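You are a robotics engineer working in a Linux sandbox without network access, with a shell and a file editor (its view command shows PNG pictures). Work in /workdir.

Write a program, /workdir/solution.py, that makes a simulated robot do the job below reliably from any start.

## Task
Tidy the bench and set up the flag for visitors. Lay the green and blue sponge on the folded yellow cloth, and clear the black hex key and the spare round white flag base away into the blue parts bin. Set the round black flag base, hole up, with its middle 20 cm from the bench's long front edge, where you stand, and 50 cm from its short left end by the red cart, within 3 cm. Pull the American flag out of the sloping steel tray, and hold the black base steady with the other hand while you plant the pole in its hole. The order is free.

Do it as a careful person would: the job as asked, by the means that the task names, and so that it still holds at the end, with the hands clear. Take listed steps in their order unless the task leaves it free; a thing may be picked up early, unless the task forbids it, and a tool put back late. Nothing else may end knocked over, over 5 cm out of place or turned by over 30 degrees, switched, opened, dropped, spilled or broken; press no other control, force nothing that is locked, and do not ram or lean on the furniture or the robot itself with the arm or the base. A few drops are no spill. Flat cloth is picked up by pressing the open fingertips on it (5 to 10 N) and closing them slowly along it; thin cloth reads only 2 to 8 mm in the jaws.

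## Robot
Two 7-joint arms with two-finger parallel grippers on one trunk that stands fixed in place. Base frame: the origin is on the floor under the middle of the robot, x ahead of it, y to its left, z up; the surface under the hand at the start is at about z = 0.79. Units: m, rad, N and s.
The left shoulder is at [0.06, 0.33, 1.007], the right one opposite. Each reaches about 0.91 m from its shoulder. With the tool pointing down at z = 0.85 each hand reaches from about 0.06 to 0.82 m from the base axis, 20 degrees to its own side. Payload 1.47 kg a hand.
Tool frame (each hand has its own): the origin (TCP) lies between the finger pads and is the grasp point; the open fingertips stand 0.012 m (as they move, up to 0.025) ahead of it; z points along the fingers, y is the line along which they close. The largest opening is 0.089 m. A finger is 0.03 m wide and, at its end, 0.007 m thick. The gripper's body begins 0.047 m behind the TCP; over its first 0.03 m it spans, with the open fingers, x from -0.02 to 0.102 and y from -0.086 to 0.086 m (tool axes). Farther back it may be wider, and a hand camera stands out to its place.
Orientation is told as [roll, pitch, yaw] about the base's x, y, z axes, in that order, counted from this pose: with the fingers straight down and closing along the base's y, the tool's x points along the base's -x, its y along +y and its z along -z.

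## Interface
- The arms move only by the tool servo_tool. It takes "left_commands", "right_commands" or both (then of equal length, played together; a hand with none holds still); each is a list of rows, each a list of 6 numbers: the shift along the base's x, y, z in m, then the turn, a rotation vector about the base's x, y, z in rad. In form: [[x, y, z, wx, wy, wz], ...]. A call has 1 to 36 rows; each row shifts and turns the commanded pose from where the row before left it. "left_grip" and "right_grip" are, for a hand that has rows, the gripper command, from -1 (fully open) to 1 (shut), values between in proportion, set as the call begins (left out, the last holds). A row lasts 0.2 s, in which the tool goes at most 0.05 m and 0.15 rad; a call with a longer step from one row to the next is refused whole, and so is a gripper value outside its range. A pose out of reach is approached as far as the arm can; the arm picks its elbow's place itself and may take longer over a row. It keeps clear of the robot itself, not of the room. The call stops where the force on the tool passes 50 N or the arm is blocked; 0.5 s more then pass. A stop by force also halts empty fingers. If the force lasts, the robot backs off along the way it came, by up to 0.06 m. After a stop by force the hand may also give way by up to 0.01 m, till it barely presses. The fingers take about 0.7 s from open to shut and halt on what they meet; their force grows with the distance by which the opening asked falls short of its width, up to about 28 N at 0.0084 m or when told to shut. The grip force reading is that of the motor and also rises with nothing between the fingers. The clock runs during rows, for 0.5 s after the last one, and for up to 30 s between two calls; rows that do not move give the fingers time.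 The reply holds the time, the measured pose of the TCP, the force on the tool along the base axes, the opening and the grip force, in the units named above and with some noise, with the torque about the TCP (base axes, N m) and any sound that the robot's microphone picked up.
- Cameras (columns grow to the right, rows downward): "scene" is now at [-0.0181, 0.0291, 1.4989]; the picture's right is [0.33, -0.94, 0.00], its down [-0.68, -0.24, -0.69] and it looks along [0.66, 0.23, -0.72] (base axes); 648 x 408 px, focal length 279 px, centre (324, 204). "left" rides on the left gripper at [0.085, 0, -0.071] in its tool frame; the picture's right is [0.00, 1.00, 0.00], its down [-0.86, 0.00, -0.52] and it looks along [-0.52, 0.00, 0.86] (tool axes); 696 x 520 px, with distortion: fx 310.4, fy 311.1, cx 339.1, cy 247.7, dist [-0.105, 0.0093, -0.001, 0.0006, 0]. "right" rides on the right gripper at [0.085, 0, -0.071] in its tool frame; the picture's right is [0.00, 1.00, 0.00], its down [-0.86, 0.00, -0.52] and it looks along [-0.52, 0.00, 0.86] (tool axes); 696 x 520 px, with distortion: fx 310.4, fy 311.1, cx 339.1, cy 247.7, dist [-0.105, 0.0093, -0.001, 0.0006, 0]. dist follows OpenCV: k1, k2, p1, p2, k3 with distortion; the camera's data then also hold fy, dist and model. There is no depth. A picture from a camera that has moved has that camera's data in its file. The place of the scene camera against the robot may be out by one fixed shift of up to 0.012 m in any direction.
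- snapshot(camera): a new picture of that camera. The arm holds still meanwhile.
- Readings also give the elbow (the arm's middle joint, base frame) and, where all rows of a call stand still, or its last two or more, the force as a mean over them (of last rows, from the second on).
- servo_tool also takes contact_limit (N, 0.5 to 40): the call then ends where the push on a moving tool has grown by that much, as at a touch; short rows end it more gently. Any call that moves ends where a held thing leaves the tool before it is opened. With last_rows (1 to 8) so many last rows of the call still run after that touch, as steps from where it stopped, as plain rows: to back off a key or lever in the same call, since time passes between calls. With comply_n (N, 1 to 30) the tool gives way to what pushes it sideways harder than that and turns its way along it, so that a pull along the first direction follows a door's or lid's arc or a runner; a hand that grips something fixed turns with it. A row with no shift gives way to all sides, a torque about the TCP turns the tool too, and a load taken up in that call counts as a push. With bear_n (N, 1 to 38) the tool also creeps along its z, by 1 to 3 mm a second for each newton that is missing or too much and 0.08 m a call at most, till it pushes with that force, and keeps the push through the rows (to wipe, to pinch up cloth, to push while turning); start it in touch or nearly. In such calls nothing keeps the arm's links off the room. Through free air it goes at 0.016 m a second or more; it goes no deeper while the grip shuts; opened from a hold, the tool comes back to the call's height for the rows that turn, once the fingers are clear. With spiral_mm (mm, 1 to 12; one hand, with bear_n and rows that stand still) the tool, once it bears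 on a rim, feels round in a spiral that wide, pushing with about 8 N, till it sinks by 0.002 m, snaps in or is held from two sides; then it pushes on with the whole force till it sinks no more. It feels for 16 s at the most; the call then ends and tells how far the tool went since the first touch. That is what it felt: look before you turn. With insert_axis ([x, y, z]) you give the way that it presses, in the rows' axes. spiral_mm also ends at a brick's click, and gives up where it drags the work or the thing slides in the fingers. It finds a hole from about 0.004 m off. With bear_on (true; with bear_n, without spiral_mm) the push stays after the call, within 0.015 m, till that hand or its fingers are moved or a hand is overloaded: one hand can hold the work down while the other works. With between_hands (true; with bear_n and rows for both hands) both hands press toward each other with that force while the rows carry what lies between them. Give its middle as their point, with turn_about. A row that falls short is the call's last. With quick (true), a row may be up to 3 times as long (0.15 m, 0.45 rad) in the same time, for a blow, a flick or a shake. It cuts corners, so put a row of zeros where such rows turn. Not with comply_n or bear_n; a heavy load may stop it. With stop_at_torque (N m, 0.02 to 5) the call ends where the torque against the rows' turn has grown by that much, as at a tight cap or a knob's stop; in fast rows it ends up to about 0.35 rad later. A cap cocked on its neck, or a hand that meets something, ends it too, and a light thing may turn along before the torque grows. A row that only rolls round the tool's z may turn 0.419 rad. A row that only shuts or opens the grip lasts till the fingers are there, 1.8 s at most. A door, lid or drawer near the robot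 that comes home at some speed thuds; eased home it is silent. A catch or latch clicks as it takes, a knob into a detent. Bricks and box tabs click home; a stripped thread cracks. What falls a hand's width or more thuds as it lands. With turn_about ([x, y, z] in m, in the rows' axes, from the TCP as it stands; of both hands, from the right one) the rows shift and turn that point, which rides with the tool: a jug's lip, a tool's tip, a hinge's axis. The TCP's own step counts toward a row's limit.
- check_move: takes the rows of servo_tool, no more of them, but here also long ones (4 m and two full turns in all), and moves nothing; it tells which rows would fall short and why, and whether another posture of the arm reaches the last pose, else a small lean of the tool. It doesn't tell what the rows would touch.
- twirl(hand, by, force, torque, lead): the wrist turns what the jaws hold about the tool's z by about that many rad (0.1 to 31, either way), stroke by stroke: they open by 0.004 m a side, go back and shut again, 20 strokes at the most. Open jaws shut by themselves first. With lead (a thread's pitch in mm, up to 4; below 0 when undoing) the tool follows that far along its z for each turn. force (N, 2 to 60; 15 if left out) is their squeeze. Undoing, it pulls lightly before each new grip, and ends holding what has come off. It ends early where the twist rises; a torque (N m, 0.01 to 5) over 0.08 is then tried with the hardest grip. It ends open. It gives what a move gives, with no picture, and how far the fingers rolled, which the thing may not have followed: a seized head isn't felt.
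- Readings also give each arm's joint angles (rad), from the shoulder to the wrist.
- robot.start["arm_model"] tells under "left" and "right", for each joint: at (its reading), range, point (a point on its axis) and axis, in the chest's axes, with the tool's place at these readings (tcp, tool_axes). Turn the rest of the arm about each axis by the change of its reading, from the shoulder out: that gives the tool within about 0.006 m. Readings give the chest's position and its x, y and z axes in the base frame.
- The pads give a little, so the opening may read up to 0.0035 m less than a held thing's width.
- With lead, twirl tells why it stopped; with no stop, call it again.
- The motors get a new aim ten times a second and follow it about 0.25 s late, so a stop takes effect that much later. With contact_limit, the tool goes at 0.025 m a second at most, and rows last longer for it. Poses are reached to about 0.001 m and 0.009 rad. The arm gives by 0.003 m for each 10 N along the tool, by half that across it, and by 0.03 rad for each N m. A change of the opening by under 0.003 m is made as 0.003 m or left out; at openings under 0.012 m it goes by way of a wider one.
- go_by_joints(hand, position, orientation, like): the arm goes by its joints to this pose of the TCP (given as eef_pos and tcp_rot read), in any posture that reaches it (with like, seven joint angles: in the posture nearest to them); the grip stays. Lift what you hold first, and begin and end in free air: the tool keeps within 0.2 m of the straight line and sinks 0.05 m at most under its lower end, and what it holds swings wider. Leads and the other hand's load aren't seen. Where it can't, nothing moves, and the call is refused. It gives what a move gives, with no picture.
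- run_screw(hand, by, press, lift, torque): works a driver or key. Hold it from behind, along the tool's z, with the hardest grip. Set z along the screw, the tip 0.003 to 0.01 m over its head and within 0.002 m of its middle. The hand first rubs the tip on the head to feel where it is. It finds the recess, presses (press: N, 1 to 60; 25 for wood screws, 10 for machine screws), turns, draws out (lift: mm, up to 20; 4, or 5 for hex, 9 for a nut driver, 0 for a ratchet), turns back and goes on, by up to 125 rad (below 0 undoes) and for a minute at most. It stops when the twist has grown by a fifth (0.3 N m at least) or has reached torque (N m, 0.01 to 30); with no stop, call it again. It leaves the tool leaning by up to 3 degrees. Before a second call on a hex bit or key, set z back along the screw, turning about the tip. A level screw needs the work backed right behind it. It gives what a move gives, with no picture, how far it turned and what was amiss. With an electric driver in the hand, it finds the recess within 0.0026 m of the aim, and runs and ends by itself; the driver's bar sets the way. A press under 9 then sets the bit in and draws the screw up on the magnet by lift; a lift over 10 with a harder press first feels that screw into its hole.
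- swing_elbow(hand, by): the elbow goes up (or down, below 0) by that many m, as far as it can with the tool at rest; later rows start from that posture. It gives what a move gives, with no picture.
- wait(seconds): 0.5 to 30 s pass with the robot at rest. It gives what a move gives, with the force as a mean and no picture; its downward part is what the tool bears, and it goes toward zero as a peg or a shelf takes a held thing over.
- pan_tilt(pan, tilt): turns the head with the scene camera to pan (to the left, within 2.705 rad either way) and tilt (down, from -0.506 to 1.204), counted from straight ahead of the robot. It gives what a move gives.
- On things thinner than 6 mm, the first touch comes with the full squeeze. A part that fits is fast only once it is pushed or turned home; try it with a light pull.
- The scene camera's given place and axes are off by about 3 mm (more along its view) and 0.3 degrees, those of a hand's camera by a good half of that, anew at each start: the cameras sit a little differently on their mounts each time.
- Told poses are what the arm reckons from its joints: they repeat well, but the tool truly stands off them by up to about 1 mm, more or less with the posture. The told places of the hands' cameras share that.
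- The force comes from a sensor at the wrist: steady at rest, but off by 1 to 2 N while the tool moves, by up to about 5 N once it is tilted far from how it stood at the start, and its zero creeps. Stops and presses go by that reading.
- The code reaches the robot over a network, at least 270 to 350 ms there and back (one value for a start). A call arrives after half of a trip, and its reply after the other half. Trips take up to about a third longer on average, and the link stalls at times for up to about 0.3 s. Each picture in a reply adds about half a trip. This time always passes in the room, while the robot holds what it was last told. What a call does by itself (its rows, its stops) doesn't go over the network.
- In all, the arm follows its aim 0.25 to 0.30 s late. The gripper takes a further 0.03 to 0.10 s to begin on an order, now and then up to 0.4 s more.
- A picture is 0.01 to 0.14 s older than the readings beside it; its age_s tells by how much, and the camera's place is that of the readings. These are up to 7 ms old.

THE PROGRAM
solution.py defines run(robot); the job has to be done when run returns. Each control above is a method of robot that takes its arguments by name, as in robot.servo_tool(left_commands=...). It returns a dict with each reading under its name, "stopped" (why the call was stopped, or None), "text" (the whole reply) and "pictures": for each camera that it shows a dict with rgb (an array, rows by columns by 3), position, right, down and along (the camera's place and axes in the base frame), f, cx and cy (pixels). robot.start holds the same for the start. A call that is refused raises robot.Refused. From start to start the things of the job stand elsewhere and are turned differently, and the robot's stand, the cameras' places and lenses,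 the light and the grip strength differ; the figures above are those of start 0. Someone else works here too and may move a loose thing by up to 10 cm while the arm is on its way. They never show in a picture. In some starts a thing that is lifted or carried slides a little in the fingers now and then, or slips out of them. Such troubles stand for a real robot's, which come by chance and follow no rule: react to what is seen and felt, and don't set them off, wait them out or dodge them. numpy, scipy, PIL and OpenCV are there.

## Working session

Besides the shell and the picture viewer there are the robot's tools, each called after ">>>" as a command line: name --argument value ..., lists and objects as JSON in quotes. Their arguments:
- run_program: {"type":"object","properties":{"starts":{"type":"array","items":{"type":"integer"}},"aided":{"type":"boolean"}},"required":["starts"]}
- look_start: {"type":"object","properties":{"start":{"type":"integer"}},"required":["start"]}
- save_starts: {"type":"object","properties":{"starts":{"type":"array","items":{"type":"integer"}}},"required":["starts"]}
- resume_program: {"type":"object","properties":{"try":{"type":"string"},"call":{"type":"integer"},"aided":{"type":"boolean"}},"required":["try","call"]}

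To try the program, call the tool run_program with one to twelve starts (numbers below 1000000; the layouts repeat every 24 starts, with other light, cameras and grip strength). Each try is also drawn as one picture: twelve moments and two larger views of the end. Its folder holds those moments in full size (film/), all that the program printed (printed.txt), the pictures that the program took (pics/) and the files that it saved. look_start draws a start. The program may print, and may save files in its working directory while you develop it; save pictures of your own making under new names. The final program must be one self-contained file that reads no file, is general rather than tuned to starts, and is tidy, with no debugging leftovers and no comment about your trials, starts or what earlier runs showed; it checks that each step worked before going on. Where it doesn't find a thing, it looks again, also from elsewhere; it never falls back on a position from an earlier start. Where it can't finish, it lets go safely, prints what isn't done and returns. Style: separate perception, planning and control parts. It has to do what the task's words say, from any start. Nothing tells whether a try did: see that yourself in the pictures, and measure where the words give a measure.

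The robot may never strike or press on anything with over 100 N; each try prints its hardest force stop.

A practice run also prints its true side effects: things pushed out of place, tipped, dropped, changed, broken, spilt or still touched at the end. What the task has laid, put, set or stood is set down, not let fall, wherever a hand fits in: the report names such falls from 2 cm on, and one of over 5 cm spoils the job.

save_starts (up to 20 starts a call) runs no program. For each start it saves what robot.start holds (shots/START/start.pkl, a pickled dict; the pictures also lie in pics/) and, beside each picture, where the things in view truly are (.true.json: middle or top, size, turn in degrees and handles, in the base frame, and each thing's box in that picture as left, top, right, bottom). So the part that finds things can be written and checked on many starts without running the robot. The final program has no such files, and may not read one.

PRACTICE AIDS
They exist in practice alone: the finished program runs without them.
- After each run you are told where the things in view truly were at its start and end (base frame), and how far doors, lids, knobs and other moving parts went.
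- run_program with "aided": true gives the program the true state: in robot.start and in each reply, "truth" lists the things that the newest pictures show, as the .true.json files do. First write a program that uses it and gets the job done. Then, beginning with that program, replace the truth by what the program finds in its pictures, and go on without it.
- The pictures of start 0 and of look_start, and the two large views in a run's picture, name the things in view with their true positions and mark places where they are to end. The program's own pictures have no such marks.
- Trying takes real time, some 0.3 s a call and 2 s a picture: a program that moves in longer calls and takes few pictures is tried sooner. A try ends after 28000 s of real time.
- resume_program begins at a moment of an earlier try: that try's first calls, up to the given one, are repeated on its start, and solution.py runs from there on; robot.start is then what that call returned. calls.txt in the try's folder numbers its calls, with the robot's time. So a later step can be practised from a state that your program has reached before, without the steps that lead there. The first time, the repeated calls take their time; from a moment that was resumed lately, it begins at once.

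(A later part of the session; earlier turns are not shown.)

```bash
cd /workdir; sed -n 1,340p src/p2_perception.py
```

```text
# ======================================================================================
# Perception
# ======================================================================================

class View:
    """One picture with its camera, and which of its pixels nothing is known to hide."""
    COARSE = 4

    def __init__(self, picture, spheres=(), solids=()):
        self.rgb = np.asarray(picture["rgb"], np.float32)
        self.position = np.asarray(picture["position"], float)
        u, _, vt = np.linalg.svd(np.array([picture[k] for k in ("right", "down", "along")], float))
        self.axes = u @ vt
        self.focal = np.array([picture["f"], picture.get("fy", picture["f"])], float)
        self.centre = np.array([picture["cx"], picture["cy"]], float) - 0.5
        self.dist = np.array(picture.get("dist", np.zeros(5)), float)
        rows, cols = (np.arange(n // self.COARSE) * self.COARSE + 1.5 for n in self.rgb.shape[:2])
        self.coarse_rays = self.rays(np.stack(np.meshgrid(cols, rows), -1))
        self.clear = np.ones(self.coarse_rays.shape[:2], bool)
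        self.hide(spheres, solids)
        self.tone, self.glare = None, None

    def distort(self, xy):
        k1, k2, p1, p2, k3 = self.dist
        x, y = xy[..., 0], xy[..., 1]
        r2 = x * x + y * y
        gain = 1 + r2 * (k1 + r2 * (k2 + r2 * k3))
        return np.stack([x * gain + 2 * p1 * x * y + p2 * (r2 + 2 * x * x),
                         y * gain + p1 * (r2 + 2 * y * y) + 2 * p2 * x * y], -1)

    def rays(self, pixels):
        seen = (np.asarray(pixels, float) - self.centre) / self.focal
        xy = seen.copy()
        for _ in range(15):
            xy += seen - self.distort(xy)
        return unit(np.concatenate([xy, np.ones_like(xy[..., :1])], -1) @ self.axes)

    def project(self, points):
        local = (np.asarray(points, float) - self.position) @ self.axes.T
        xy = np.clip(local[..., :2] / np.maximum(local[..., 2:], 1e-3), -3, 3)
        pixels = self.distort(xy) * self.focal + self.centre
        return np.where(local[..., 2:] > 1e-3, pixels, -1e3)

    def cast(self, points, z):
        """Where the lines of sight through these points meet the level z."""
        sight = np.asarray(points, float) - self.position
        return self.position + sight * (z - self.position[2]) / np.minimum(sight[..., 2:], -1e-4)

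    def hide(self, spheres=(), solids=()):
        for sphere in spheres:
            to = sphere[:3] - self.position
            if to @ to > sphere[3] ** 2:
                self.clear &= self.coarse_rays @ to < np.sqrt(to @ to - sphere[3] ** 2)
        for planes in solids:
            rate = self.coarse_rays @ planes[:, :3].T + 1e-9
            hit = -(planes[:, :3] @ self.position + planes[:, 3]) / rate
            enter = np.where(rate < 0, hit, 0).max(-1)
            self.clear &= enter > np.where(rate > 0, hit, np.inf).min(-1)

    def behind(self, solids):
        """A copy in which these solids, too, hide what lies behind them."""
        other = copy.copy(self)
        other.clear = self.clear.copy()
        other.hide(solids=solids)
        return other

    def balance(self, on_bench):
        """Sets tone: log brightness, redness and blueness of each pixel against the bench;
        and glare: the brightness from which on a pixel is washed out."""
        tone = np.log(self.rgb + 8)
        tone = np.stack([tone.mean(-1), tone[..., 0] - tone[..., 1], tone[..., 2] - tone[..., 1]], -1)
        small = cv2.resize(tone, self.clear.shape[::-1], interpolation=cv2.INTER_AREA)
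        grey = (self.clear & (np.abs(small[..., 1] - 0.02) < 0.16) & (np.abs(small[..., 2] + 0.08) < 0.2)
                & (small[..., 0] < np.log(185)))
        top = grey & on_bench(self.cast(self.position + self.coarse_rays, BENCH_Z))
        chosen = top if top.sum() > 150 else grey
        neutral = np.median(small[chosen], axis=0) if chosen.any() else np.float32((4.6, 0, -0.08))
        self.tone, self.glare = tone - neutral, np.log(230) - neutral[0]
        return self

    def sample(self, points):
        """Tone at a sheet (rows, columns, 3) of points, and which of them are in sight."""
        pixels = self.project(points).astype(np.float32)
        tone = cv2.remap(self.tone, pixels, None, cv2.INTER_LINEAR, borderMode=cv2.BORDER_REPLICATE)
        clear = cv2.remap(self.clear.astype(np.uint8), (pixels - 1.5) / self.COARSE, None, cv2.INTER_NEAREST)
        return tone, clear > 0

    def sees(self, points):
        return float(self.sample(np.reshape(points, (1, -1, 3)))[1].mean())


class Sheet:
    """A picture laid onto a plane, whose two axes run along the rows and the columns."""

    def __init__(self, view, corner, axes, size, step):
        self.view, self.corner, self.axes, self.step = view, corner, np.array(axes, float), step
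        rows, cols = (np.arange(0, length, step) for length in size)
        self.points = corner + rows[:, None, None] * self.axes[0] + cols[None, :, None] * self.axes[1]
        tone, self.clear = view.sample(self.points)
        self.light, self.red, self.blue = (np.ascontiguousarray(tone[..., i]) for i in range(3))
        self.tint = cv2.blur(self.blue - self.red, (3, 3))

    @classmethod
    def level(cls, view, area, z, step):
        """The level z over an area, without the parts that are seen too flatly."""
        sheet = cls(view, np.r_[area[0][:2], z], np.eye(3)[:2], area[1][:2] - area[0][:2], step)
        sheet.clear &= unit(view.position - sheet.points)[..., 2] > 0.3
        return sheet

    @classmethod
    def facing(cls, view, middle, along, size, step):
        """A plane through a point that holds the direction `along` and faces the camera."""
        axes = np.array([unit(along), unit(np.cross(along, middle - view.position))])
        return cls(view, middle - np.array(size) / 2 @ axes, axes, size, step)

    def cells(self, points):
        """Row and column in which points appear."""
        normal = np.cross(*self.axes)
        depth = (self.corner - self.view.position) @ normal
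        sight = np.asarray(points, float) - self.view.position
        hits = self.view.position + sight / np.maximum(sight @ normal / depth, 0.05)[..., None]
        return (hits - self.corner) @ self.axes.T / self.step

    def read(self, layer, points):
        """Interpolated values of a layer of a level sheet, at any array of x and y."""
        cells = ((points - self.corner[:2]) / self.step).astype(np.float32)
        flat = cells.reshape(-1, 2)[:, ::-1]
        padded = np.pad(flat, ((0, -len(flat) % 1024), (0, 0))).reshape(-1, 1024, 2)
        values = cv2.remap(layer.astype(np.float32), padded, None, cv2.INTER_LINEAR, borderValue=np.nan)
        return values.ravel()[:len(flat)].reshape(cells.shape[:-1])

    def outline(self, parts):
        """Mask of what the convex parts cover."""
        mask = np.zeros(self.clear.shape, np.uint8)
        for part in parts:
            cells = np.clip(self.cells(part)[:, ::-1], -3000, 3000)
            cv2.fillConvexPoly(mask, cv2.convexHull(np.round(cells * 16).astype(np.int32)), 1, shift=4)
        return mask > 0

    def blobs(self, mask, least_area):
        """Middles of the patches of a mask, the largest first."""
        mask = cv2.morphologyEx(mask.astype(np.uint8), cv2.MORPH_OPEN, np.ones((3, 3), np.uint8))
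        _, _, stats, middles = cv2.connectedComponentsWithStats(mask)
        order = 1 + np.argsort(-stats[1:, cv2.CC_STAT_AREA])
        return [self.corner + middles[i][::-1] * self.step @ self.axes for i in order
                if stats[i, cv2.CC_STAT_AREA] * self.step ** 2 >= least_area]

    def over(self, bench, margin=0.0):
        """Which cells have the bench's top behind them."""
        return on_top(bench, self.view.cast(self.points, BENCH_Z), margin)


def around(point, reach):
    return np.asarray(point[:2]) - reach, np.asarray(point[:2]) + reach


def widen(area, by):
    return area[0] - by, area[1] + by


def within(area, points):
    return np.all((points[..., :2] >= area[0]) & (points[..., :2] <= area[1]), -1)


def ramp(values, low, high):
    return np.clip((values - low) / (high - low), 0, 1)


def mean_seen(values, least):
    """Mean along the last axis of the values that aren't nan, filled up with zeros to the least count."""
    return np.nansum(values, -1) / np.maximum(np.isfinite(values).sum(-1), least)


def climb(score, start, steps, halvings, moves=25):
    """Pattern search for the highest score."""
    best, steps = np.array(start, float), np.array(steps, float)
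    top = score(best)
    for _ in range(halvings + 1):
        for _ in range(moves):
            tries = best + np.vstack([np.diag(steps), -np.diag(steps)])
            scores = [score(t) for t in tries]
            if max(scores) <= top:
                break
            best, top = tries[int(np.argmax(scores))], max(scores)
        steps /= 2
    return best, top


def on_top(bench, points, margin=0.0):
    local = bench.to_local(points)
    return ((local[..., 0] > margin) & (local[..., 0] < BENCH_DEPTH - margin)
            & (local[..., 1] < -margin) & (local[..., 1] > margin - BENCH_LENGTH))


def work_area(bench):
    corners = bench.to_base(box((-0.07, 0.74), (0.07, -1.0), (0,)))
    return corners.min(0)[:2], corners.max(0)[:2]


def find_bench(views):
    """The bench's front left corner and its turn, from where its grey top gives way to floor."""
    sheets = [Sheet.level(view, np.array([(0.0, -0.7), (1.0, 1.15)]), BENCH_Z, 0.002) for view in views]
    rims = []
    for sheet in sheets:
        red, blue = (cv2.blur(layer, (3, 3)) for layer in (sheet.red, sheet.blue))
        top = (np.abs(red) < 0.09) & (np.abs(blue) < 0.12) & (np.abs(sheet.light) < 0.6) & sheet.clear
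        rims.append((sheet, top, ((blue > 0.2) | (red > 0.3)) & sheet.clear))

    def edge_points(outward):
        shift = tuple(int(n) for n in -np.array(outward))
        found = []
        for sheet, top, beyond in rims:
            inside = np.all([np.roll(top, [-k * n for n in shift], (0, 1)) for k in (4, 8, 14, 22)], 0)
            outside = np.all([np.roll(beyond, [k * n for n in shift], (0, 1)) for k in (1, 3, 5)], 0)
            found.append(sheet.points[inside & outside & ~beyond][:, :2])
        return np.vstack(found)

    def strongest_line(points, angles):
        bins = np.arange(-1.5, 1.5, 0.002)
        votes = [np.convolve(np.histogram(points @ heading(a)[:2], bins)[0], np.ones(5), "same") for a in angles]
        i, j = np.unravel_index(np.argmax(votes), np.shape(votes))
        offsets = points @ heading(angles[i])[:2]
        near = np.abs(offsets - bins[j]) < 0.008
        return angles[i], offsets[near]

    yaw, front = strongest_line(edge_points((-1, 0)), np.radians(np.arange(-20, 20.1, 0.25)))
    _, left = strongest_line(edge_points((0, 1)), [yaw + np.pi / 2])
    if len(front) < 100 or len(left) < 50:
        return None
    corner = (np.median(front) + 0.002) * heading(yaw) + (np.median(left) - 0.002) * heading(yaw + np.pi / 2)
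    return Place(corner + UP * BENCH_Z, yaw)


def is_yellow(sheet):
    washed_out = (sheet.blue < -0.08) & (sheet.light > sheet.view.glare - 0.2)
    strong = (sheet.blue < -0.6) | (sheet.blue < -0.2) & (sheet.light > 0.15)
    return (strong | washed_out) & (sheet.red < -0.25 * sheet.blue - 0.03) & (sheet.red > -0.3)


def is_wood(sheet):
    return (sheet.blue < -0.14) & (sheet.red > -0.1 * sheet.blue) & (sheet.red < 0.55) & (sheet.light > -0.35)


def is_slate(sheet):
    return (cv2.blur(sheet.blue - 0.3 * sheet.light, (3, 3)) > 0.1) & (sheet.blue < 0.3) & (sheet.red > -0.15)


def is_red(sheet):
    return (sheet.red > 0.6) & (sheet.blue > -0.3)


def is_green(sheet):
    return (sheet.red < -0.17) & (sheet.blue < 0.08)


def is_blue(sheet):
    return (sheet.blue > 0.25) & (sheet.red < -0.12)


def is_sponge(sheet):
    return is_green(sheet) | (sheet.red < -0.2)


def plain_votes(colour):
    return lambda sheet, bench: colour(sheet) * 2.0 - 1


def cloth_votes(sheet, bench):
    return np.where(is_yellow(sheet), 1.0, is_sponge(sheet) * sheet.over(bench) - 1.0)


def bin_votes(sheet, bench):
    carpet = ~sheet.over(bench, 0.004) & is_blue(sheet) & (sheet.blue < 0.56)
    return np.where(carpet | (sheet.light > 0.55), 0.0, is_blue(sheet) * 2.0 - 1)


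def sponge_votes(sheet, bench):
    carpet = ~sheet.over(bench, 0.004) & is_blue(sheet)
    return np.where(carpet, 0.0, is_sponge(sheet) * 2.0 - 1)


@dataclass
class ColouredFinder:
    """Finds a thing by laying its outline on votes: 1 for it, -1 against it, 0 unknown."""
    colour: object
    votes: object
    shapes: dict
    least_area: float
    yaws: object
    least_quality: float
    least_rating: float = 0.6

    def fit(self, view, bench, start, yaws, step):
        """The best place near `start`; its quality is the agreement, given with the share in sight."""
        parts = self.shapes[start.form]
        corners = np.vstack(parts)
        middle = start.point + UP * corners[:, 2].max() / 2
        size = 2 * np.linalg.norm(corners, axis=1).max() + 0.1
        sheet = Sheet.facing(view, middle, np.cross(middle - view.position, view.axes[0]), (size, size), 0.0015)
        votes = self.votes(sheet, bench) * sheet.clear

        def place_at(state):
            return replace(start, point=np.r_[state[:2], start.point[2]], yaw=state[2])

        def mask(state):
            return sheet.outline([place_at(state).to_base(part) for part in parts])

        def score(state):
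            return float(votes[mask(state)].sum())

        states = sorted(((*start.point[:2], yaw) for yaw in yaws), key=score, reverse=True)
        fits = [climb(score, state, (step, step, 12 * step), 3, 25 if len(yaws) > 1 else 1) for state in states[:4]]
        state = max(fits, key=lambda fit: fit[1])[0]
        inside = mask(state)
        rim = (cv2.dilate(inside.astype(np.uint8), np.ones((13, 13), np.uint8)) > 0) & ~inside
        agree, against = (votes[inside] > 0).sum(), (votes[inside] < 0).sum() + (votes[rim] > 0).sum()
        in_sight = (votes[inside] != 0).mean() if inside.any() else 0.0
        return replace(place_at(state), quality=agree / max(agree + against, 1)), in_sight

    def find(self, view, bench, area, z):
        height = np.vstack(next(iter(self.shapes.values())))[:, 2].max()
        sheet = Sheet.level(view, area, z + height / 2, 0.003)
        best = None
        for seed in sheet.blobs(self.colour(sheet) & sheet.clear & sheet.over(bench), self.least_area)[:3]:
            for rank, form in enumerate(self.shapes):
                place, in_sight = self.fit(view, bench, Place(np.r_[seed[:2], z], form=form),
                                           bench.yaw + np.array(self.yaws), 0.008)
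                place.quality *= min(1.0, 1.3 * in_sight) - 0.05 * bool(rank)
                if best is None or place.quality > best.quality:
                    best = place
                if place.quality > 0.85:
                    break
        return best

    def rate(self, view, bench, place):
        fitted, in_sight = self.fit(view, bench, place, [place.yaw], 0.003)
        return fitted.quality if in_sight > 0.15 else None


@dataclass
```

```bash
cd /workdir; sed -n 341,660p src/p2_perception.py
```

```text
class DiscFinder:
    """Finds a flag base as a circle along which `strength` is greater inside than outside."""
    strength: object
    contrast: float
    least_quality: float
    least_rating: float = 0.33

    def rings(self, sheet, layer, centres, offsets):
        """The layer, in units of the least contrast, along circles that lie so far outside the rim."""
        circle = ring(1, 0, 32)[:, :2]
        return [sheet.read(layer, centres[..., None, :] + (DISC_RADIUS + r) * circle) / self.contrast for r in offsets]

    def search(self, view, bench, area, z, least_seen):
        step = 0.001 if np.ptp(area, axis=0).max() < 0.4 else 0.0015
        sheet = Sheet.level(view, widen(area, 0.05), z + DISC_THICK / 2, step)
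        layer = np.where(sheet.clear, cv2.blur(self.strength(sheet), (3, 3)), np.nan)

        def score(centres):
            *inside, near, far = self.rings(sheet, layer, centres, (-0.0035, -0.0015, 0.0005, 0.005, 0.011))
            shading = 1.3 * np.fmax(near - far, 0)
            return mean_seen(np.clip(np.max(inside, 0) - near - shading, -1, 1), least_seen)

        def sharpness(centre):
            inside, outside = self.rings(sheet, layer, centre, (-0.0018, 0.0018))
            return np.nansum(np.clip(inside - outside, -1, 2))

        filled = cv2.blur(np.nan_to_num(np.minimum(layer, 2 * self.contrast)), (int(0.05 / step),) * 2)
        likely = (filled > 0.2 * self.contrast) & within(area, sheet.points) & on_top(bench, sheet.points)
        centres = sheet.points[::2, ::2][likely[::2, ::2]][:, :2]
        if not len(centres):
            return None
        centre, _ = climb(sharpness, centres[np.argmax(score(centres))], (0.002, 0.002), 3, 4)
        return Place(np.r_[centre, z], 0.0, float(score(centre)))

    def find(self, view, bench, area, z):
        return self.search(view, bench, area, z, 24)

    def rate(self, view, bench, place):
        if view.sees(place.to_base(ring(DISC_RADIUS, DISC_THICK))) < 0.3:
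            return None
        found = self.search(view, bench, around(place.point, 0.007), place.point[2], 8)
        return found.quality if found else 0.0


def darkness(sheet):
    colourful = (np.abs(sheet.red) > 0.2) | (np.abs(sheet.blue - 0.05) > 0.27)
    return np.where(colourful, -0.1, 2.5 * sheet.blue - sheet.light)


def whiteness(sheet):
    return sheet.light - 1.5 * (np.abs(sheet.blue - 0.07) + np.abs(sheet.red))


class RodFinder:
    """Finds a thin thing by stations that stand out from both their sides: ten along its x axis and three that
    tell its ends apart; four more, beyond its ends, must not. Its form is 1, or -1 if it lies mirrored."""
    least_quality, least_rating = 0.8, 0.5

    def __init__(self, stations, across):
        stations, across = np.array(stations), 0.007 * np.array(across)
        self.probes = np.stack([stations, stations + across, stations - across])

    def layer(self, view, area, z):
        """A sheet, and a layer of it in which the thing is a ridge."""
        raise NotImplementedError

    def ridges(self, sheet, layer, centres, yaw, form):
        """How far each station stands out from both its sides; nan where it is hidden."""
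        points = centres[..., None, None, :] + (self.probes * (1, form)) @ turn(UP * yaw)[:2, :2].T
        middle, left, right = np.moveaxis(sheet.read(layer, points), -2, 0)
        tints = sheet.read(sheet.tint, points[..., 1:, :, :])
        unlike = 0.5 * np.abs(left - right) + np.maximum(np.ptp(tints, axis=-2) - 0.08, 0)
        return middle - np.maximum(left, right) - unlike

    def score(self, sheet, layer, centres, yaw, form, full=0.15):
        r = np.clip(self.ridges(sheet, layer, centres, yaw, form) / full, -0.5, 1)
        return (0.6 * mean_seen(r[..., :10], 7) + 0.4 * mean_seen(r[..., 10:13], 2.5)
                - 0.4 * mean_seen(np.maximum(r[..., 13:], 0), 4))

    def find(self, view, bench, area, z):
        sheet, layer = self.layer(view, area, z)
        thin = cv2.morphologyEx(layer, cv2.MORPH_TOPHAT, cv2.getStructuringElement(cv2.MORPH_ELLIPSE, (13, 13)))
        crest = (thin > 0.12) & (thin >= cv2.dilate(thin, np.ones((3, 3), np.uint8)) * 0.97)
        layer = np.where(sheet.clear, layer, np.nan)
        centres = sheet.points[crest & sheet.clear & within(area, sheet.points) & on_top(bench, sheet.points, 0.005)]
        if not len(centres):
            return None
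        centres = centres[np.unique(np.round(centres / 0.002), axis=0, return_index=True)[1], :2]
        centres = centres[np.argsort(-sheet.read(thin, centres))[:2500]]
        leads = []
        for yaw, form in itertools.product(np.radians(np.arange(0, 360, 4)), (1, -1)):
            scores = self.score(sheet, layer, centres, yaw, form)
            leads.append((scores.max(), *centres[np.argmax(scores)], yaw, form))
        found = []
        for _, x, y, yaw, form in sorted(leads, reverse=True)[:5]:
            state, _ = climb(lambda s, f=form: self.score(sheet, layer, s[:2], s[2], f, 0.6),
                             (x, y, yaw), (0.002, 0.002, 0.03), 2)
            quality = float(self.score(sheet, layer, state[:2], state[2], form))
            found.append(Place(np.r_[state[:2], z], state[2], quality, form))
        return max(found, key=lambda place: place.quality)

    def rate(self, view, bench, place):
        sheet, layer = self.layer(view, around(place.point, 0.0), place.point[2])
        centres = place.to_base(box((0,), np.linspace(-0.006, 0.006, 13), (0,)))[:, :2]
        ridges = np.vstack([self.ridges(sheet, np.where(sheet.clear, layer, np.nan), centres, place.yaw + slant,
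                                        place.form)[:, :10] for slant in (-0.05, 0, 0.05)])
        if np.isfinite(ridges).sum(1).max() < 3:
            return None
        return float(mean_seen(np.clip(ridges / 0.1, -0.5, 1), 3).max())


class KeyFinder(RodFinder):
    """Finds the hex key as a dark L. Its place is the middle of the long arm, with yaw toward the bend."""

    def __init__(self):
        half = KEY_LONG / 2
        super().__init__([(a, 0) for a in np.linspace(0.004 - half, half - 0.012, 10)]
                         + [(half, b) for b in (0.012, 0.020, KEY_SHORT - 0.005)]
                         + [(-half - 0.01, 0), (half + 0.012, 0), (half, KEY_SHORT + 0.01), (half, -0.011)],
                         [(0, 1)] * 10 + [(1, 0)] * 3 + [(0, 1)] * 2 + [(1, 0)] * 2)

    def layer(self, view, area, z):
        sheet = Sheet.level(view, widen(area, 0.07), z + KEY_THICK / 2, 0.001)
        colour = np.maximum(np.abs(sheet.red) - 0.15, 0) + np.maximum(-sheet.blue - 0.12, 0)
        return sheet, cv2.blur(1.5 * np.clip(sheet.blue, -0.15, 0.15) - sheet.light - 2 * colour, (3, 3))


class FlagFinder(RodFinder):
    """Finds the flag where it lies, as a pale rod with red stripes beside its far end."""
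    least_quality = 0.6

    def __init__(self):
        along = np.r_[np.linspace(0.025, 0.13, 10), 0.003, 0.009, 0.016, -0.004, -0.008, -0.013, -0.02]
        super().__init__([(a - POLE_GRIP, 0) for a in along], [(0, 1)] * len(along))

    def layer(self, view, area, z):
        sheet = Sheet.level(view, widen(area, 0.2), z + POLE_RADIUS, 0.001)
        stripes = is_red(sheet).astype(np.uint8)
        sheet.stripes, sheet.tint = cv2.blur(stripes.astype(np.float32), (90, 90)), 0.2 * sheet.tint
        pale = np.where(cv2.dilate(stripes, np.ones((11, 11), np.uint8)), 0, sheet.light - sheet.blue)
        return sheet, cv2.blur(0.4 * pale, (3, 3))

    def score(self, sheet, layer, centres, yaw, form, full=0.15):
        stripes = np.nan_to_num(sheet.read(sheet.stripes, centres + (turn(UP * yaw) @ (0.1, 0.04 * form, 0))[:2]))
        return super().score(sheet, layer, centres, yaw, form, full) * (0.85 * ramp(stripes, 0, 0.06) + 0.4 * stripes)


def plane_through(a, b, c):
    normal = unit(np.cross(b - a, c - a))
    return np.r_[normal, -normal @ a]


def nearest_in(planes, point):
    """The point nearest to the given one that lies in all these planes."""
    planes = np.array(planes)
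    return point - np.linalg.pinv(planes[:, :3], 0.05) @ (planes[:, :3] @ point + planes[:, 3])


def pole_in(planes, guess):
    """The pole nearest to the guess that lies in all these planes."""
    tip, upper = (nearest_in(planes, guess.at(distance)) for distance in (0.0, POLE_GRIP))
    return replace(guess, tip=tip, axis=unit(upper - tip))


def sideways_slope(layer):
    return cv2.Sobel(cv2.GaussianBlur(layer, (0, 0), 0.8, sigmaY=1.5), cv2.CV_32F, 1, 0) / 8


def rod_strength(sheet):
    """How much each cell looks like the middle of a beige rod that runs down the sheet."""
    edges = np.hypot(sideways_slope(sheet.light), 2 * sideways_slope(sheet.blue))
    half = int(round(POLE_RADIUS / sheet.step))
    light, red, blue = (cv2.blur(layer, (half + 2, 7)) for layer in (sheet.light, sheet.red, sheet.blue))
    beige = np.maximum(ramp(-blue, -0.05, 0.12), 0.7 * ramp(light - sheet.view.glare, -0.08, 0.02))
    beige *= ramp(0.25 - np.abs(red - 0.06), 0, 0.1) * ramp(blue, -0.7, -0.5)
    both = np.sqrt(np.roll(edges, half, 1) * np.roll(edges, -half, 1))
    return (beige * both / (both + 0.04)).astype(np.float32)


def sight_pole(view, guess, span, reach, lean):
    """The plane in which a camera sees the bare pole, or None. It is sought over a span of its
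    length, within a reach to each side of the guess and within a lean against it."""
    sheet = Sheet.facing(view, guess.at(np.mean(span)), guess.axis, (span[1] - span[0], 2 * reach), 0.0005)
    strength = np.where(sheet.clear, rod_strength(sheet) - 0.15, 0).astype(np.float32)
    rows = np.arange(len(strength), dtype=np.float32)[:, None]
    from_middle = rows - rows.mean()

    def along(layer, columns, slope):
        cells = np.broadcast_arrays(np.float32(columns + slope * from_middle), rows)
        return cv2.remap(layer, np.dstack(cells), None, cv2.INTER_CUBIC)

    slopes = np.arange(-lean, lean, 2 / len(rows))
    sums = np.array([along(strength, np.arange(strength.shape[1]), slope).sum(0) for slope in slopes])
    best, column = np.unravel_index(np.argmax(sums), sums.shape)
    (column, slope), total = climb(lambda line: along(strength, *line).sum(), (column, slopes[best]),
                                   (0.5, 1 / len(rows)), 3)
    seen = along(sheet.clear.astype(np.float32), column, slope).sum()
    dev_log("pole line", "rival", round(float(np.delete(sums, np.arange(max(int(column) - 16, 0), min(int(column) + 16, sums.shape[1])), 1).max(initial=0)) * sheet.step, 4), round(total * sheet.step, 4), round(total / max(seen, 1), 2), "seen", round(seen * sheet.step, 3), "off", round(column * sheet.step - reach, 4), "slope", round(slope, 3))  #DEV
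    if total * sheet.step < 0.008 or total < 0.2 * seen:
        return None
    ends = [sheet.corner + np.array([rows.mean() + s, column + slope * s]) * sheet.step @ sheet.axes for s in (-50, 50)]
    return plane_through(view.position, *ends)


def with_tip(view, pole):
    """The pole with its end where the camera sees it end, or None if that isn't in sight."""
    sheet = Sheet.facing(view, pole.tip, pole.axis, (0.11, 0.02), 0.0005)
    strength = rod_strength(sheet)[:, 18:23].max(1)
    full = np.percentile(strength, 80)
    row = np.argmin(np.cumsum((strength - 0.55 * full) * sheet.clear[:, 20]))
    dev_log("tip", round(float(full), 2), round((row + 1) * sheet.step - 0.055, 4), "".join(str(int(min(s, 0.99) * 10)) if c else "." for s, c in zip(strength[::3], sheet.clear[::3, 20])))  #DEV
    if full < 0.2 or not 6 < row < len(strength) - 20 or not sheet.clear[row - 6:row + 12, 20].all():
        return None
    sight = abs(unit(view.position - pole.tip) @ pole.axis)
    near_rim = POLE_RADIUS * sight / np.sqrt(1 - sight ** 2)
    return replace(pole, tip=pole.at((row + 1) * sheet.step - 0.055 + near_rim))


def sight_base(view, place):
    """The upright plane through the camera about which a flag base looks the same on both sides."""
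    sheet = Sheet.facing(view, place.point + UP * 0.015, UP, (0.17, 0.11), 0.0004)
    near = cv2.dilate(sheet.outline(parts_of("black", place)[:1]).astype(np.uint8), np.ones((27, 27), np.uint8))
    slopes = sideways_slope(sheet.light) * near * sheet.clear
    shifts = np.arange(-30, 31)
    likeness = np.array([np.sqrt(np.maximum(-slopes * np.roll(slopes[:, ::-1], s, 1), 0)).sum() for s in shifts])
    best = 1 + np.argmax(likeness[1:-1])
    before, peak, after = likeness[best - 1:best + 2]
    shift = shifts[best] + np.clip(0.5 * (after - before) / (2 * peak - before - after + 1e-9), -1, 1)
    middle = sheet.corner + (slopes.shape[1] - 1 + shift) / 2 * sheet.step * sheet.axes[1]
    dev_log("base line", round((slopes.shape[1] - 1 + shift) / 2 * sheet.step - 0.055, 4), "peak", round(peak / np.median(likeness), 2))  #DEV
    return plane_through(view.position, middle, middle + UP)


SPONGE_FORMS = (SPONGE, (SPONGE[0], SPONGE[2], SPONGE[1]), (SPONGE[1], SPONGE[2], SPONGE[0]))
FINDERS = {
    "bin": ColouredFinder(is_blue, bin_votes, {None: BIN_WALLS + [block((0.14, 0.09, 0.005))]},
                          0.004, np.arange(24) * np.pi / 12, 0.72),
    "cloth": ColouredFinder(is_yellow, cloth_votes, {None: PARTS["cloth"]}, 0.003, np.arange(6) * np.pi / 12, 0.65),
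    "block": ColouredFinder(is_wood, plain_votes(is_wood), {None: PARTS["block"][:1]}, 0.002, (-0.2, 0, 0.2), 0.45),
    "scale": ColouredFinder(is_slate, plain_votes(is_slate), {None: PARTS["scale"]}, 0.012, (-0.15, 0, 0.15), 0.68),
    "sponge": ColouredFinder(is_sponge, sponge_votes, {form: [block(form)] for form in SPONGE_FORMS},
                             0.0012, np.arange(12) * np.pi / 12, 0.8),
    "white": DiscFinder(whiteness, 0.4, 0.7),
    "black": DiscFinder(darkness, 0.14, 0.6),
    "key": KeyFinder(),
    "flag": FlagFinder()}
ON_BENCH = [name for name in FINDERS if name != "flag"]


def best_of(places):
    return max(filter(None, places), key=lambda place: place.quality, default=None)


class Scene:
    """What is known of the bench and of the things on it."""

    def __init__(self, bench):
        self.bench = bench
        self.places = {}
        self.flag_solids = [bench.to_base(OVER_TRAY)]
        self.tray = [half_spaces(bench.to_base(part)) for part in TRAY]
        self.surrounds = [half_spaces(bench.to_base(part)) for part in SURROUNDS]
        self.trunk = [half_spaces(part) for part in TRUNK]

    def goal(self):
        return self.bench.to_base((*GOAL_ON_BENCH, 0))

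    def upright_in_tray(self):
        """A pole that stands square on the tray's upper end: where to begin looking for the flag."""
        return Pole(np.array(TRAY_TOP_CORNER), unit(TRAY_NORMAL), np.array(TRAY_FLY)).out_of(
            self.bench.point, turn(UP * self.bench.yaw))

    def lies_on(self, support, point, margin=0.0):
        if support not in self.places:
            return False
        size = {"cloth": CLOTH, "bin": BIN}[support]
        return bool(np.all(np.abs(self.places[support].to_local(point)[:2]) < np.array(size[:2]) / 2 - margin))

    def is_home(self, name):
        """Whether a thing lies where the job wants it."""
        point = self.places[name].point
        if HOMES[name] is None:
            return np.linalg.norm((point - self.goal())[:2]) < 0.018
        return self.lies_on(HOMES[name], point, 0.03 if name == "sponge" else 0.005)

    def things(self, without=(), margin=0.0):
        return [half_spaces(part) for name, place in self.places.items() if name not in without
                for part in parts_of(name, place, margin)]

    def solids(self, without=()):
        flag = [] if "flag" in without else [half_spaces(part) for part in self.flag_solids]
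        return self.tray + self.surrounds + self.trunk * ("trunk" not in without) + self.things(without) + flag

    def masked(self, name, view):
        """The view without the other things, which could hide this one or be taken for it."""
        harmless = (name, "cloth", "key", "flag") + ("bin",) * (name == "white")
        return view.behind(self.surrounds + self.things(harmless, 0.005))

    def find_in(self, name, view, area):
        """A sighting in one view; where that falls on the cloth or the bin, one at that height."""
        finder, view = FINDERS[name], self.masked(name, view)
        place = finder.find(view, self.bench, area, BENCH_Z)
        for support, heights in SUPPORTS.items() if place and name in HOMES else ():
            points = [view.cast(place.point, BENCH_Z + height) for height in heights]
            if self.lies_on(support, points[0]):
                return best_of(finder.find(view, self.bench, around(point, 0.05), point[2]) for point in points)
        return place

    def find(self, name, views, area=None):
        """The best sighting of a thing in these views, or None."""
        place = best_of(self.find_in(name, view, work_area(self.bench) if area is None else area) for view in views)
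        return place if place and place.quality >= FINDERS[name].least_quality else None

    def is_gone(self, name, view):
        """Whether the view shows that a thing is no longer where it was."""
        rating = FINDERS[name].rate(self.masked(name, view), self.bench, self.places[name])
        dev_log("rate", name, rating)  #DEV
        return rating is not None and rating < FINDERS[name].least_rating
```

```bash
cd /workdir; sed -n 1,330p src/p3_planning.py
```

```text
# ======================================================================================
# Planning
# ======================================================================================

FULL_STRETCH = 0.722


class Arm:
    """Kinematics of one arm, for many postures at once."""

    def __init__(self, start, side):
        model = start["arm_model"][side]
        chest, axes = np.array(start["chest position"]), np.array(start["chest axes"])
        self.side = side
        self.rest = np.array(model["at"])
        self.low, self.high = np.array(model["range"]).T
        self.points = np.array(model["point"]) @ axes + chest
        self.axes = unit(np.array(model["axis"]) @ axes)
        self.cross = np.cross(np.eye(3), self.axes[:, None, :])
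        self.tcp = np.array(model["tcp"]) @ axes + chest
        self.tool = Rotation.from_matrix((np.array(model["tool_axes"]) @ axes).T).as_matrix()
        self.shoulder, upper, elbow, wrist = self.points[1:5]
        forearm = self.axes[4] * np.sign(self.axes[4] @ (elbow - wrist))
        flange = self.tcp + self.tool[:, 2] * ((wrist - self.tcp) @ self.tool[:, 2])
        hull = [(1, (self.shoulder + upper) / 2, 0.115), (2, upper, 0.08), (2, elbow, 0.115)]
        hull += [(3, wrist + forearm * d, r) for d, r in
                 ((0.30, 0.10), (0.24, 0.07), (0.18, 0.06), (0.12, 0.065), (0.06, 0.08))]
        hull += [(4, wrist, 0.088), (5, (wrist + flange) / 2 + self.tool[:, 2] * 0.02, 0.062),
                 (5, flange, 0.055), (5, flange + self.tool[:, 2] * 0.04, 0.047)]
        self.hull_links, self.hull_points, self.hull_radii = (np.array(part) for part in zip(*hull))

    def links(self, q):
        rotation, shift = np.tile(np.eye(3), (len(q), 1, 1)), np.zeros((len(q), 3))
        rotations, shifts = [], []
        for i, k in enumerate(self.cross):
            angle = (q[:, i] - self.rest[i])[:, None, None]
            joint = np.eye(3) + np.sin(angle) * k + (1 - np.cos(angle)) * (k @ k)
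            shift = shift + np.einsum("nij,nj->ni", rotation, self.points[i] - joint @ self.points[i])
            rotation = rotation @ joint
            rotations.append(rotation)
            shifts.append(shift)
        return np.stack(rotations, 1), np.stack(shifts, 1)

    def pose(self, q):
        rotations, shifts = self.links(np.atleast_2d(q))
        return rotations[:, 6] @ self.tcp + shifts[:, 6], rotations[:, 6] @ self.tool

    def jacobian(self, q):
        rotations, shifts = self.links(q)
        point = rotations[:, 6] @ self.tcp + shifts[:, 6]
        axes = np.einsum("nkij,kj->nki", rotations, self.axes)
        pivots = np.einsum("nkij,kj->nki", rotations, self.points) + shifts
        columns = np.concatenate([np.cross(axes, point[:, None] - pivots), axes], 2)
        return point, rotations[:, 6] @ self.tool, columns.transpose(0, 2, 1)

    def spheres(self, q):
        rotations, shifts = self.links(np.atleast_2d(q))
        centres = np.einsum("nkij,kj->nki", rotations[:, self.hull_links], self.hull_points)
        centres += shifts[:, self.hull_links]
        return np.concatenate([centres, np.broadcast_to(self.hull_radii[:, None], (*centres.shape[:2], 1))], 2)

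    def solve(self, points, axes, seeds, steps=12, free_roll=False):
        """Postures near the seeds that reach the poses, and which of them do."""
        q = np.array(seeds, float)
        for _ in range(steps):
            point, rotation, jacobian = self.jacobian(q)
            error = np.c_[points - point, turn_between(rotation, axes)]
            damped = jacobian @ jacobian.transpose(0, 2, 1) + 2e-4 * np.eye(6)
            change = np.einsum("nji,nj->ni", jacobian, np.linalg.solve(damped, error[..., None])[..., 0])
            q += change * np.minimum(1, 0.35 / (np.abs(change).max(1, keepdims=True) + 1e-9))
            q[:, :6] = np.clip(q[:, :6], self.low[:6], self.high[:6])
        if free_roll:
            q[:, 6] = wrap(q[:, 6])
        inside = np.minimum(q - self.low, self.high - q).min(1) > 0.06
        return q, inside & (np.linalg.norm(error, axis=1) < 0.001)

    def seeds(self, points, axes, swivel):
        """Elbow-up postures that point toward the poses, the elbow swung aside by swivel."""
        to = points - self.shoulder
        q = np.tile([0.0, 0.2, -swivel, 1.5, 0.0, 1.1, 0.0], (len(points), 1))
        q[:, 0] = np.arctan2(to[:, 1], to[:, 0]) * self.axes[0, 2] + 0.7 * swivel
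        _, rotation, jacobian = self.jacobian(q)
        tilt = np.array([align(a, b) for a, b in zip(rotation[:, :, 2], axes[:, :, 2])])
        roll = np.einsum("ni,ni->n", turn_between(tilt @ rotation, axes),
                         np.einsum("nij,nj->ni", tilt, jacobian[:, 3:, 6]))
        q[:, 6] = roll
        return q

    def stretch(self, points, axes):
        """How far from the shoulder the wrist would be at these poses."""
        return np.linalg.norm(points - 0.247 * axes[..., 2] - self.shoulder, axis=-1)

    def strain(self, q):
        """Cost of postures near a joint's end, near a singularity or with the elbow swung far."""
        room = np.minimum(q - self.low, self.high - q)
        agility = np.linalg.svd(self.jacobian(q)[2], compute_uv=False)[:, -1]
        return (4 * np.maximum(0.35 - room, 0).sum(1) + 30 * np.maximum(0.07 - agility, 0)
                + 0.15 * np.abs(q[:, 2]) + 0.04 * np.abs(q[:, 4]) + 0.02 * np.abs(q[:, 6]))


class Room:
    """Obstacles: convex solids, as their half spaces, and spheres."""

    def __init__(self, solids, spheres):
        most = max(len(planes) for planes in solids)
        self.planes = np.array([np.resize(planes, (most, 4)) for planes in solids], np.float32)
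        self.spheres = np.reshape(spheres, (-1, 4)).astype(np.float32)

    def gaps(self, spheres):
        """For each set of spheres, the least gap to any obstacle."""
        gaps = []
        for chunk in np.array_split(spheres.astype(np.float32), 1 + len(spheres) // 100):
            centres = chunk[..., :3].reshape(-1, 3)
            heights = centres @ self.planes[..., :3].reshape(-1, 3).T + self.planes[..., 3].ravel()
            nearest = heights.reshape(len(centres), len(self.planes), -1).max(2).min(1)
            if len(self.spheres):
                squares = ((centres ** 2).sum(1)[:, None] + (self.spheres[:, :3] ** 2).sum(1)
                           - 2 * centres @ self.spheres[:, :3].T)
                nearest = np.minimum(nearest, (np.sqrt(np.abs(squares)) - self.spheres[:, 3]).min(1))
            gaps.append((nearest.reshape(chunk.shape[:2]) - chunk[..., 3]).min(1))
        return np.concatenate(gaps)

    def blocks(self, eyes, target):
        """Which lines of sight to the target an obstacle cuts."""
        along = np.linspace(0.1, 0.9, 25)[None, :, None]
        line = eyes[:, None] + along * (target - eyes[:, None])
        return self.gaps(np.concatenate([line, np.full((*line.shape[:2], 1), 0.004)], 2)) < 0


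@dataclass
class Hand:
    """How a hand is set: its opening, and the spheres of what it holds in the tool's frame."""
    opening: float
    load: np.ndarray = field(default_factory=lambda: np.zeros((0, 4)))

    def spheres(self, points, axes):
        """The palm's spheres, the fingers' and the load's, at many poses."""
        def placed(local):
            centres = np.einsum("nij,kj->nki", axes, local[:, :3]) + points[:, None]
            return np.concatenate([centres, np.broadcast_to(local[:, 3:], (*centres.shape[:2], 1))], 2)
        return placed(palm_spheres(self.opening)), placed(np.vstack([finger_spheres(self.opening), self.load]))

    def gaps(self, room, points, axes, working=False):
        """Least gap at each pose. At work, the fingers and the load may be down on the bench."""
        palm, ends = self.spheres(points, axes)
        everything = np.concatenate([palm, ends], 1)
        low = palm if working else everything
        return np.minimum(room.gaps(everything), (low[..., 2] - low[..., 3]).min(1) - BENCH_Z)


def whole_arm(arm, hand, joints, point, axes):
    """The spheres of an arm with its hand and load."""
    palm, ends = hand.spheres(point[None], axes[None])
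    return np.vstack([arm.spheres(joints)[0], palm[0], ends[0]])


@dataclass
class Stance:
    """A working pose of a hand, the way back from it, and the posture at the end of that way."""
    point: np.ndarray
    axes: np.ndarray
    back: np.ndarray
    cost: float = 0.0
    target: object = None
    working_joints: np.ndarray = None
    joints: np.ndarray = None

    def is_like(self, other):
        return np.abs(self.axes - other.axes).max() < 0.12 and np.abs(self.point - other.point).max() < 0.012


def crowding(gaps, wanted):
    return 3 * (np.maximum(wanted - gaps, 0) / wanted) ** 2


def settle(arm, hand, room, options, thorough=False, near=None, keep=90):
    """The options that the arm can take without touching anything, the best first.
    With a posture `near`, those count as better that the joints reach from there by a short way."""
    if not options:
        return []
    points, axes, backs, costs = (np.array([getattr(o, k) for o in options]) for k in ("point", "axes", "back", "cost"))
    gaps = np.min([hand.gaps(room, points + t * backs, axes, True) for t in (0, 0.15, 0.3, 0.5, 0.75)], 0)
    gaps = np.minimum(gaps, hand.gaps(room, points + backs, axes) - 0.005)
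    stretch = arm.stretch(points, axes)
    costs = costs + crowding(gaps, 0.02)
    usable = np.flatnonzero((gaps > 0.001) & (stretch < FULL_STRETCH))
    usable = usable[np.argsort((costs + 25 * np.maximum(stretch - 0.68, 0))[usable])]
    stances = []
    for first in range(0, min(len(usable), 4 * keep), keep):
        batch = usable[first:first + keep]
        seeds = [arm.seeds(points[batch], axes[batch], swivel) for swivel in (0.0, 0.7, -0.7, 1.4)]
        if near is not None:
            seeds += [np.tile(near + twist * np.array([0, 0, 0, 0, 1, 0, -1]), (len(batch), 1)) for twist in (0, -1, 1)]
        index = np.tile(batch, len(seeds))
        working, good = arm.solve(points[index], axes[index], np.vstack(seeds), 25, free_roll=True)
        index, working = index[good], working[good]
        if not len(index):
            continue
        middle, good = arm.solve(points[index] + backs[index] / 2, axes[index], working, 8)
        above, also = arm.solve(points[index] + backs[index], axes[index], middle, 8)
        link_gaps = np.min([room.gaps(arm.spheres(q)[:, 1:]) for q in (working, middle, above)], 0)
        total = costs[index] + np.maximum(arm.strain(working), arm.strain(above)) + crowding(link_gaps, 0.03)
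        if near is not None:
            total += 0.7 * np.abs(above - near).max(1)
        for k in np.flatnonzero(good & also & (link_gaps > 0)):
            stances.append(replace(options[index[k]], cost=total[k], working_joints=working[k], joints=above[k]))
        if stances and not thorough and min(s.cost for s in stances) < costs[batch].max() + 0.5:
            break
    return sorted(stances, key=lambda stance: stance.cost)


def distinct(stances):
    """The first of each group of stances that are much alike."""
    kept = []
    for stance in stances:
        if not any(stance.is_like(other) for other in kept):
            kept.append(stance)
    return kept


def parking_joints(arm):
    """A posture in which the hand waits high up, out to its own side."""
    outward = np.sign(arm.shoulder[1])
    points = np.array([arm.shoulder + (0.27, 0.24 * outward, 0.15)])
    axes = tool_axes(np.pi + 0.7 * outward)[None]
    return arm.solve(points, axes, arm.seeds(points, axes, 0.0), 30, free_roll=True)[0][0]


def posture_gaps(arm, hand, room, q):
    links = arm.spheres(q)[:, 1:]
    link_gaps = np.minimum(room.gaps(links), (links[..., 2] - links[..., 3]).min(1) - BENCH_Z)
    return np.minimum(link_gaps + 0.01, hand.gaps(room, *arm.pose(q)))


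def find_path(arm, hand, room, start, goal):
    """Postures from start to goal between which the joints may run straight; None if there are none."""
    ends = posture_gaps(arm, hand, room, np.array([start, goal]))

    def free(a, b, gap_a, gap_b, margin):
        count = 3 + int(np.abs(b - a).max() / 0.025)
        q = np.linspace(a, b, count)
        points = arm.pose(q)[0]
        run = np.r_[0, np.cumsum(np.linalg.norm(np.diff(points, axis=0), axis=1))]
        wanted = np.minimum(margin, np.minimum(gap_a - 0.003 + 0.1 * run, gap_b - 0.003 + 0.1 * run[::-1]))
        return bool(np.all(posture_gaps(arm, hand, room, q) >= wanted))

    def waypoints(scatter):
        blends = np.linspace(start, goal, 5)
        if scatter:
            blends = np.repeat(blends, 3, 0) + np.random.default_rng(0).normal(0, scatter, (15, 7))
        points, axes = arm.pose(blends)
        inward = unit((arm.shoulder - points) * (1, 1, 0))
        shifts = list(itertools.product((0.0, 0.07, 0.16, 0.3), (0.0, 0.1, 0.22)))
        targets = np.vstack([points + UP * rise + inward * pull for rise, pull in shifts])
        q, good = arm.solve(targets, np.tile(axes, (len(shifts), 1, 1)), np.tile(blends, (len(shifts), 1)), 20)
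        return q[good]

    def search(nodes, margin):
        gaps = np.r_[ends, posture_gaps(arm, hand, room, nodes)] if len(nodes) else ends
        nodes = np.vstack([start, goal, nodes])
        usable = [i for i in range(1, len(nodes)) if i == 1 or gaps[i] > margin]
        weights = np.array([1, 1, 0.5, 0.8, 0.3, 0.4, 0.2])
        spans = np.linalg.norm((nodes[:, None] - nodes[None]) * weights, axis=2) + 0.3
        queue = [(spans[0, i] + spans[i, 1] * (i != 1), spans[0, i], i, (0,)) for i in usable]
        heapq.heapify(queue)
        reached = {0}
        for _ in range(600):
            while queue and queue[0][2] in reached:
                heapq.heappop(queue)
            if not queue:
                break
            _, length, i, trail = heapq.heappop(queue)
            if not free(nodes[trail[-1]], nodes[i], gaps[trail[-1]], gaps[i], margin):
                continue
            if i == 1:
                return [nodes[k] for k in trail + (1,)]
            reached.add(i)
            for k in usable:
                if k not in reached:
                    cost = length + spans[i, k]
                    heapq.heappush(queue, (cost + spans[k, 1] * (k != 1), cost, k, trail + (i,)))
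        return None

    if free(start, goal, *ends, 0.035):
        return [start, goal]
    for scatter, margin in ((0, 0.035), (0, 0.02), (0.35, 0.015)):
        path = search(waypoints(scatter), margin)
        if path:
            return path
    return None


def split_path(arm, path):
    """The same path in hops along which the tool keeps near a straight line."""
    hops = []
    for a, b in zip(path, path[1:]):
        points = arm.pose(np.linspace(a, b, 15))[0]
        stray = np.linalg.norm(points - np.linspace(points[0], points[-1], 15), axis=1).max()
        if stray > 0.12 or points[:, 2].min() < points[[0, -1], 2].min() - 0.03:
            hops += split_path(arm, [a, (a + b) / 2, b])
        else:
            hops.append(b)
    return hops


def cheapest_way(costs, first, is_last):
    """The cheapest chain of neighbouring cells through a grid of costs; None if there is none."""
    open_cells = {cell: cost for cell, cost in np.ndenumerate(costs) if np.isfinite(cost) and cell != first}
    queue = [(0.0, (first,))]
    while queue:
        total, trail = heapq.heappop(queue)
        if len(trail) > 1 and is_last(trail[-1]):
            return trail[1:]
        for cell in itertools.product(*((i - 1, i, i + 1) for i in trail[-1])):
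            if cell in open_cells:
                length = sum(a != b for a, b in zip(cell, trail[-1])) ** 0.5
                heapq.heappush(queue, (total + open_cells.pop(cell) + length, trail + (cell,)))
    return None


def low_route(arm, hand, room, bench, start, setting, floor):
    """Points and axes that take a load from the start to over a setting, round or over what stands between,
    close above the bench and away from its edges. At the height `floor` the load would rest on the bench."""
    (point, axes), cell, middle = start, 0.015, 7
    run, spin = (setting.point - point) * (1, 1, 0), turn_between(axes, setting.axes)
    shares = np.linspace(0, 1, 2 + int(max(np.linalg.norm(run) / cell, np.linalg.norm(spin) / 0.1)))
    asides, rises = np.arange(-middle, middle + 1) * cell, np.arange(2, 10) * cell
    points = (np.r_[point[:2], floor] + shares[:, None, None, None] * run
              + asides[:, None, None] * np.cross(UP, unit(run + 1e-9)) + rises[:, None] * UP)
    turned = np.broadcast_to((turn(shares[:, None] * spin) @ axes)[:, None, None], (*points.shape, 3))
```

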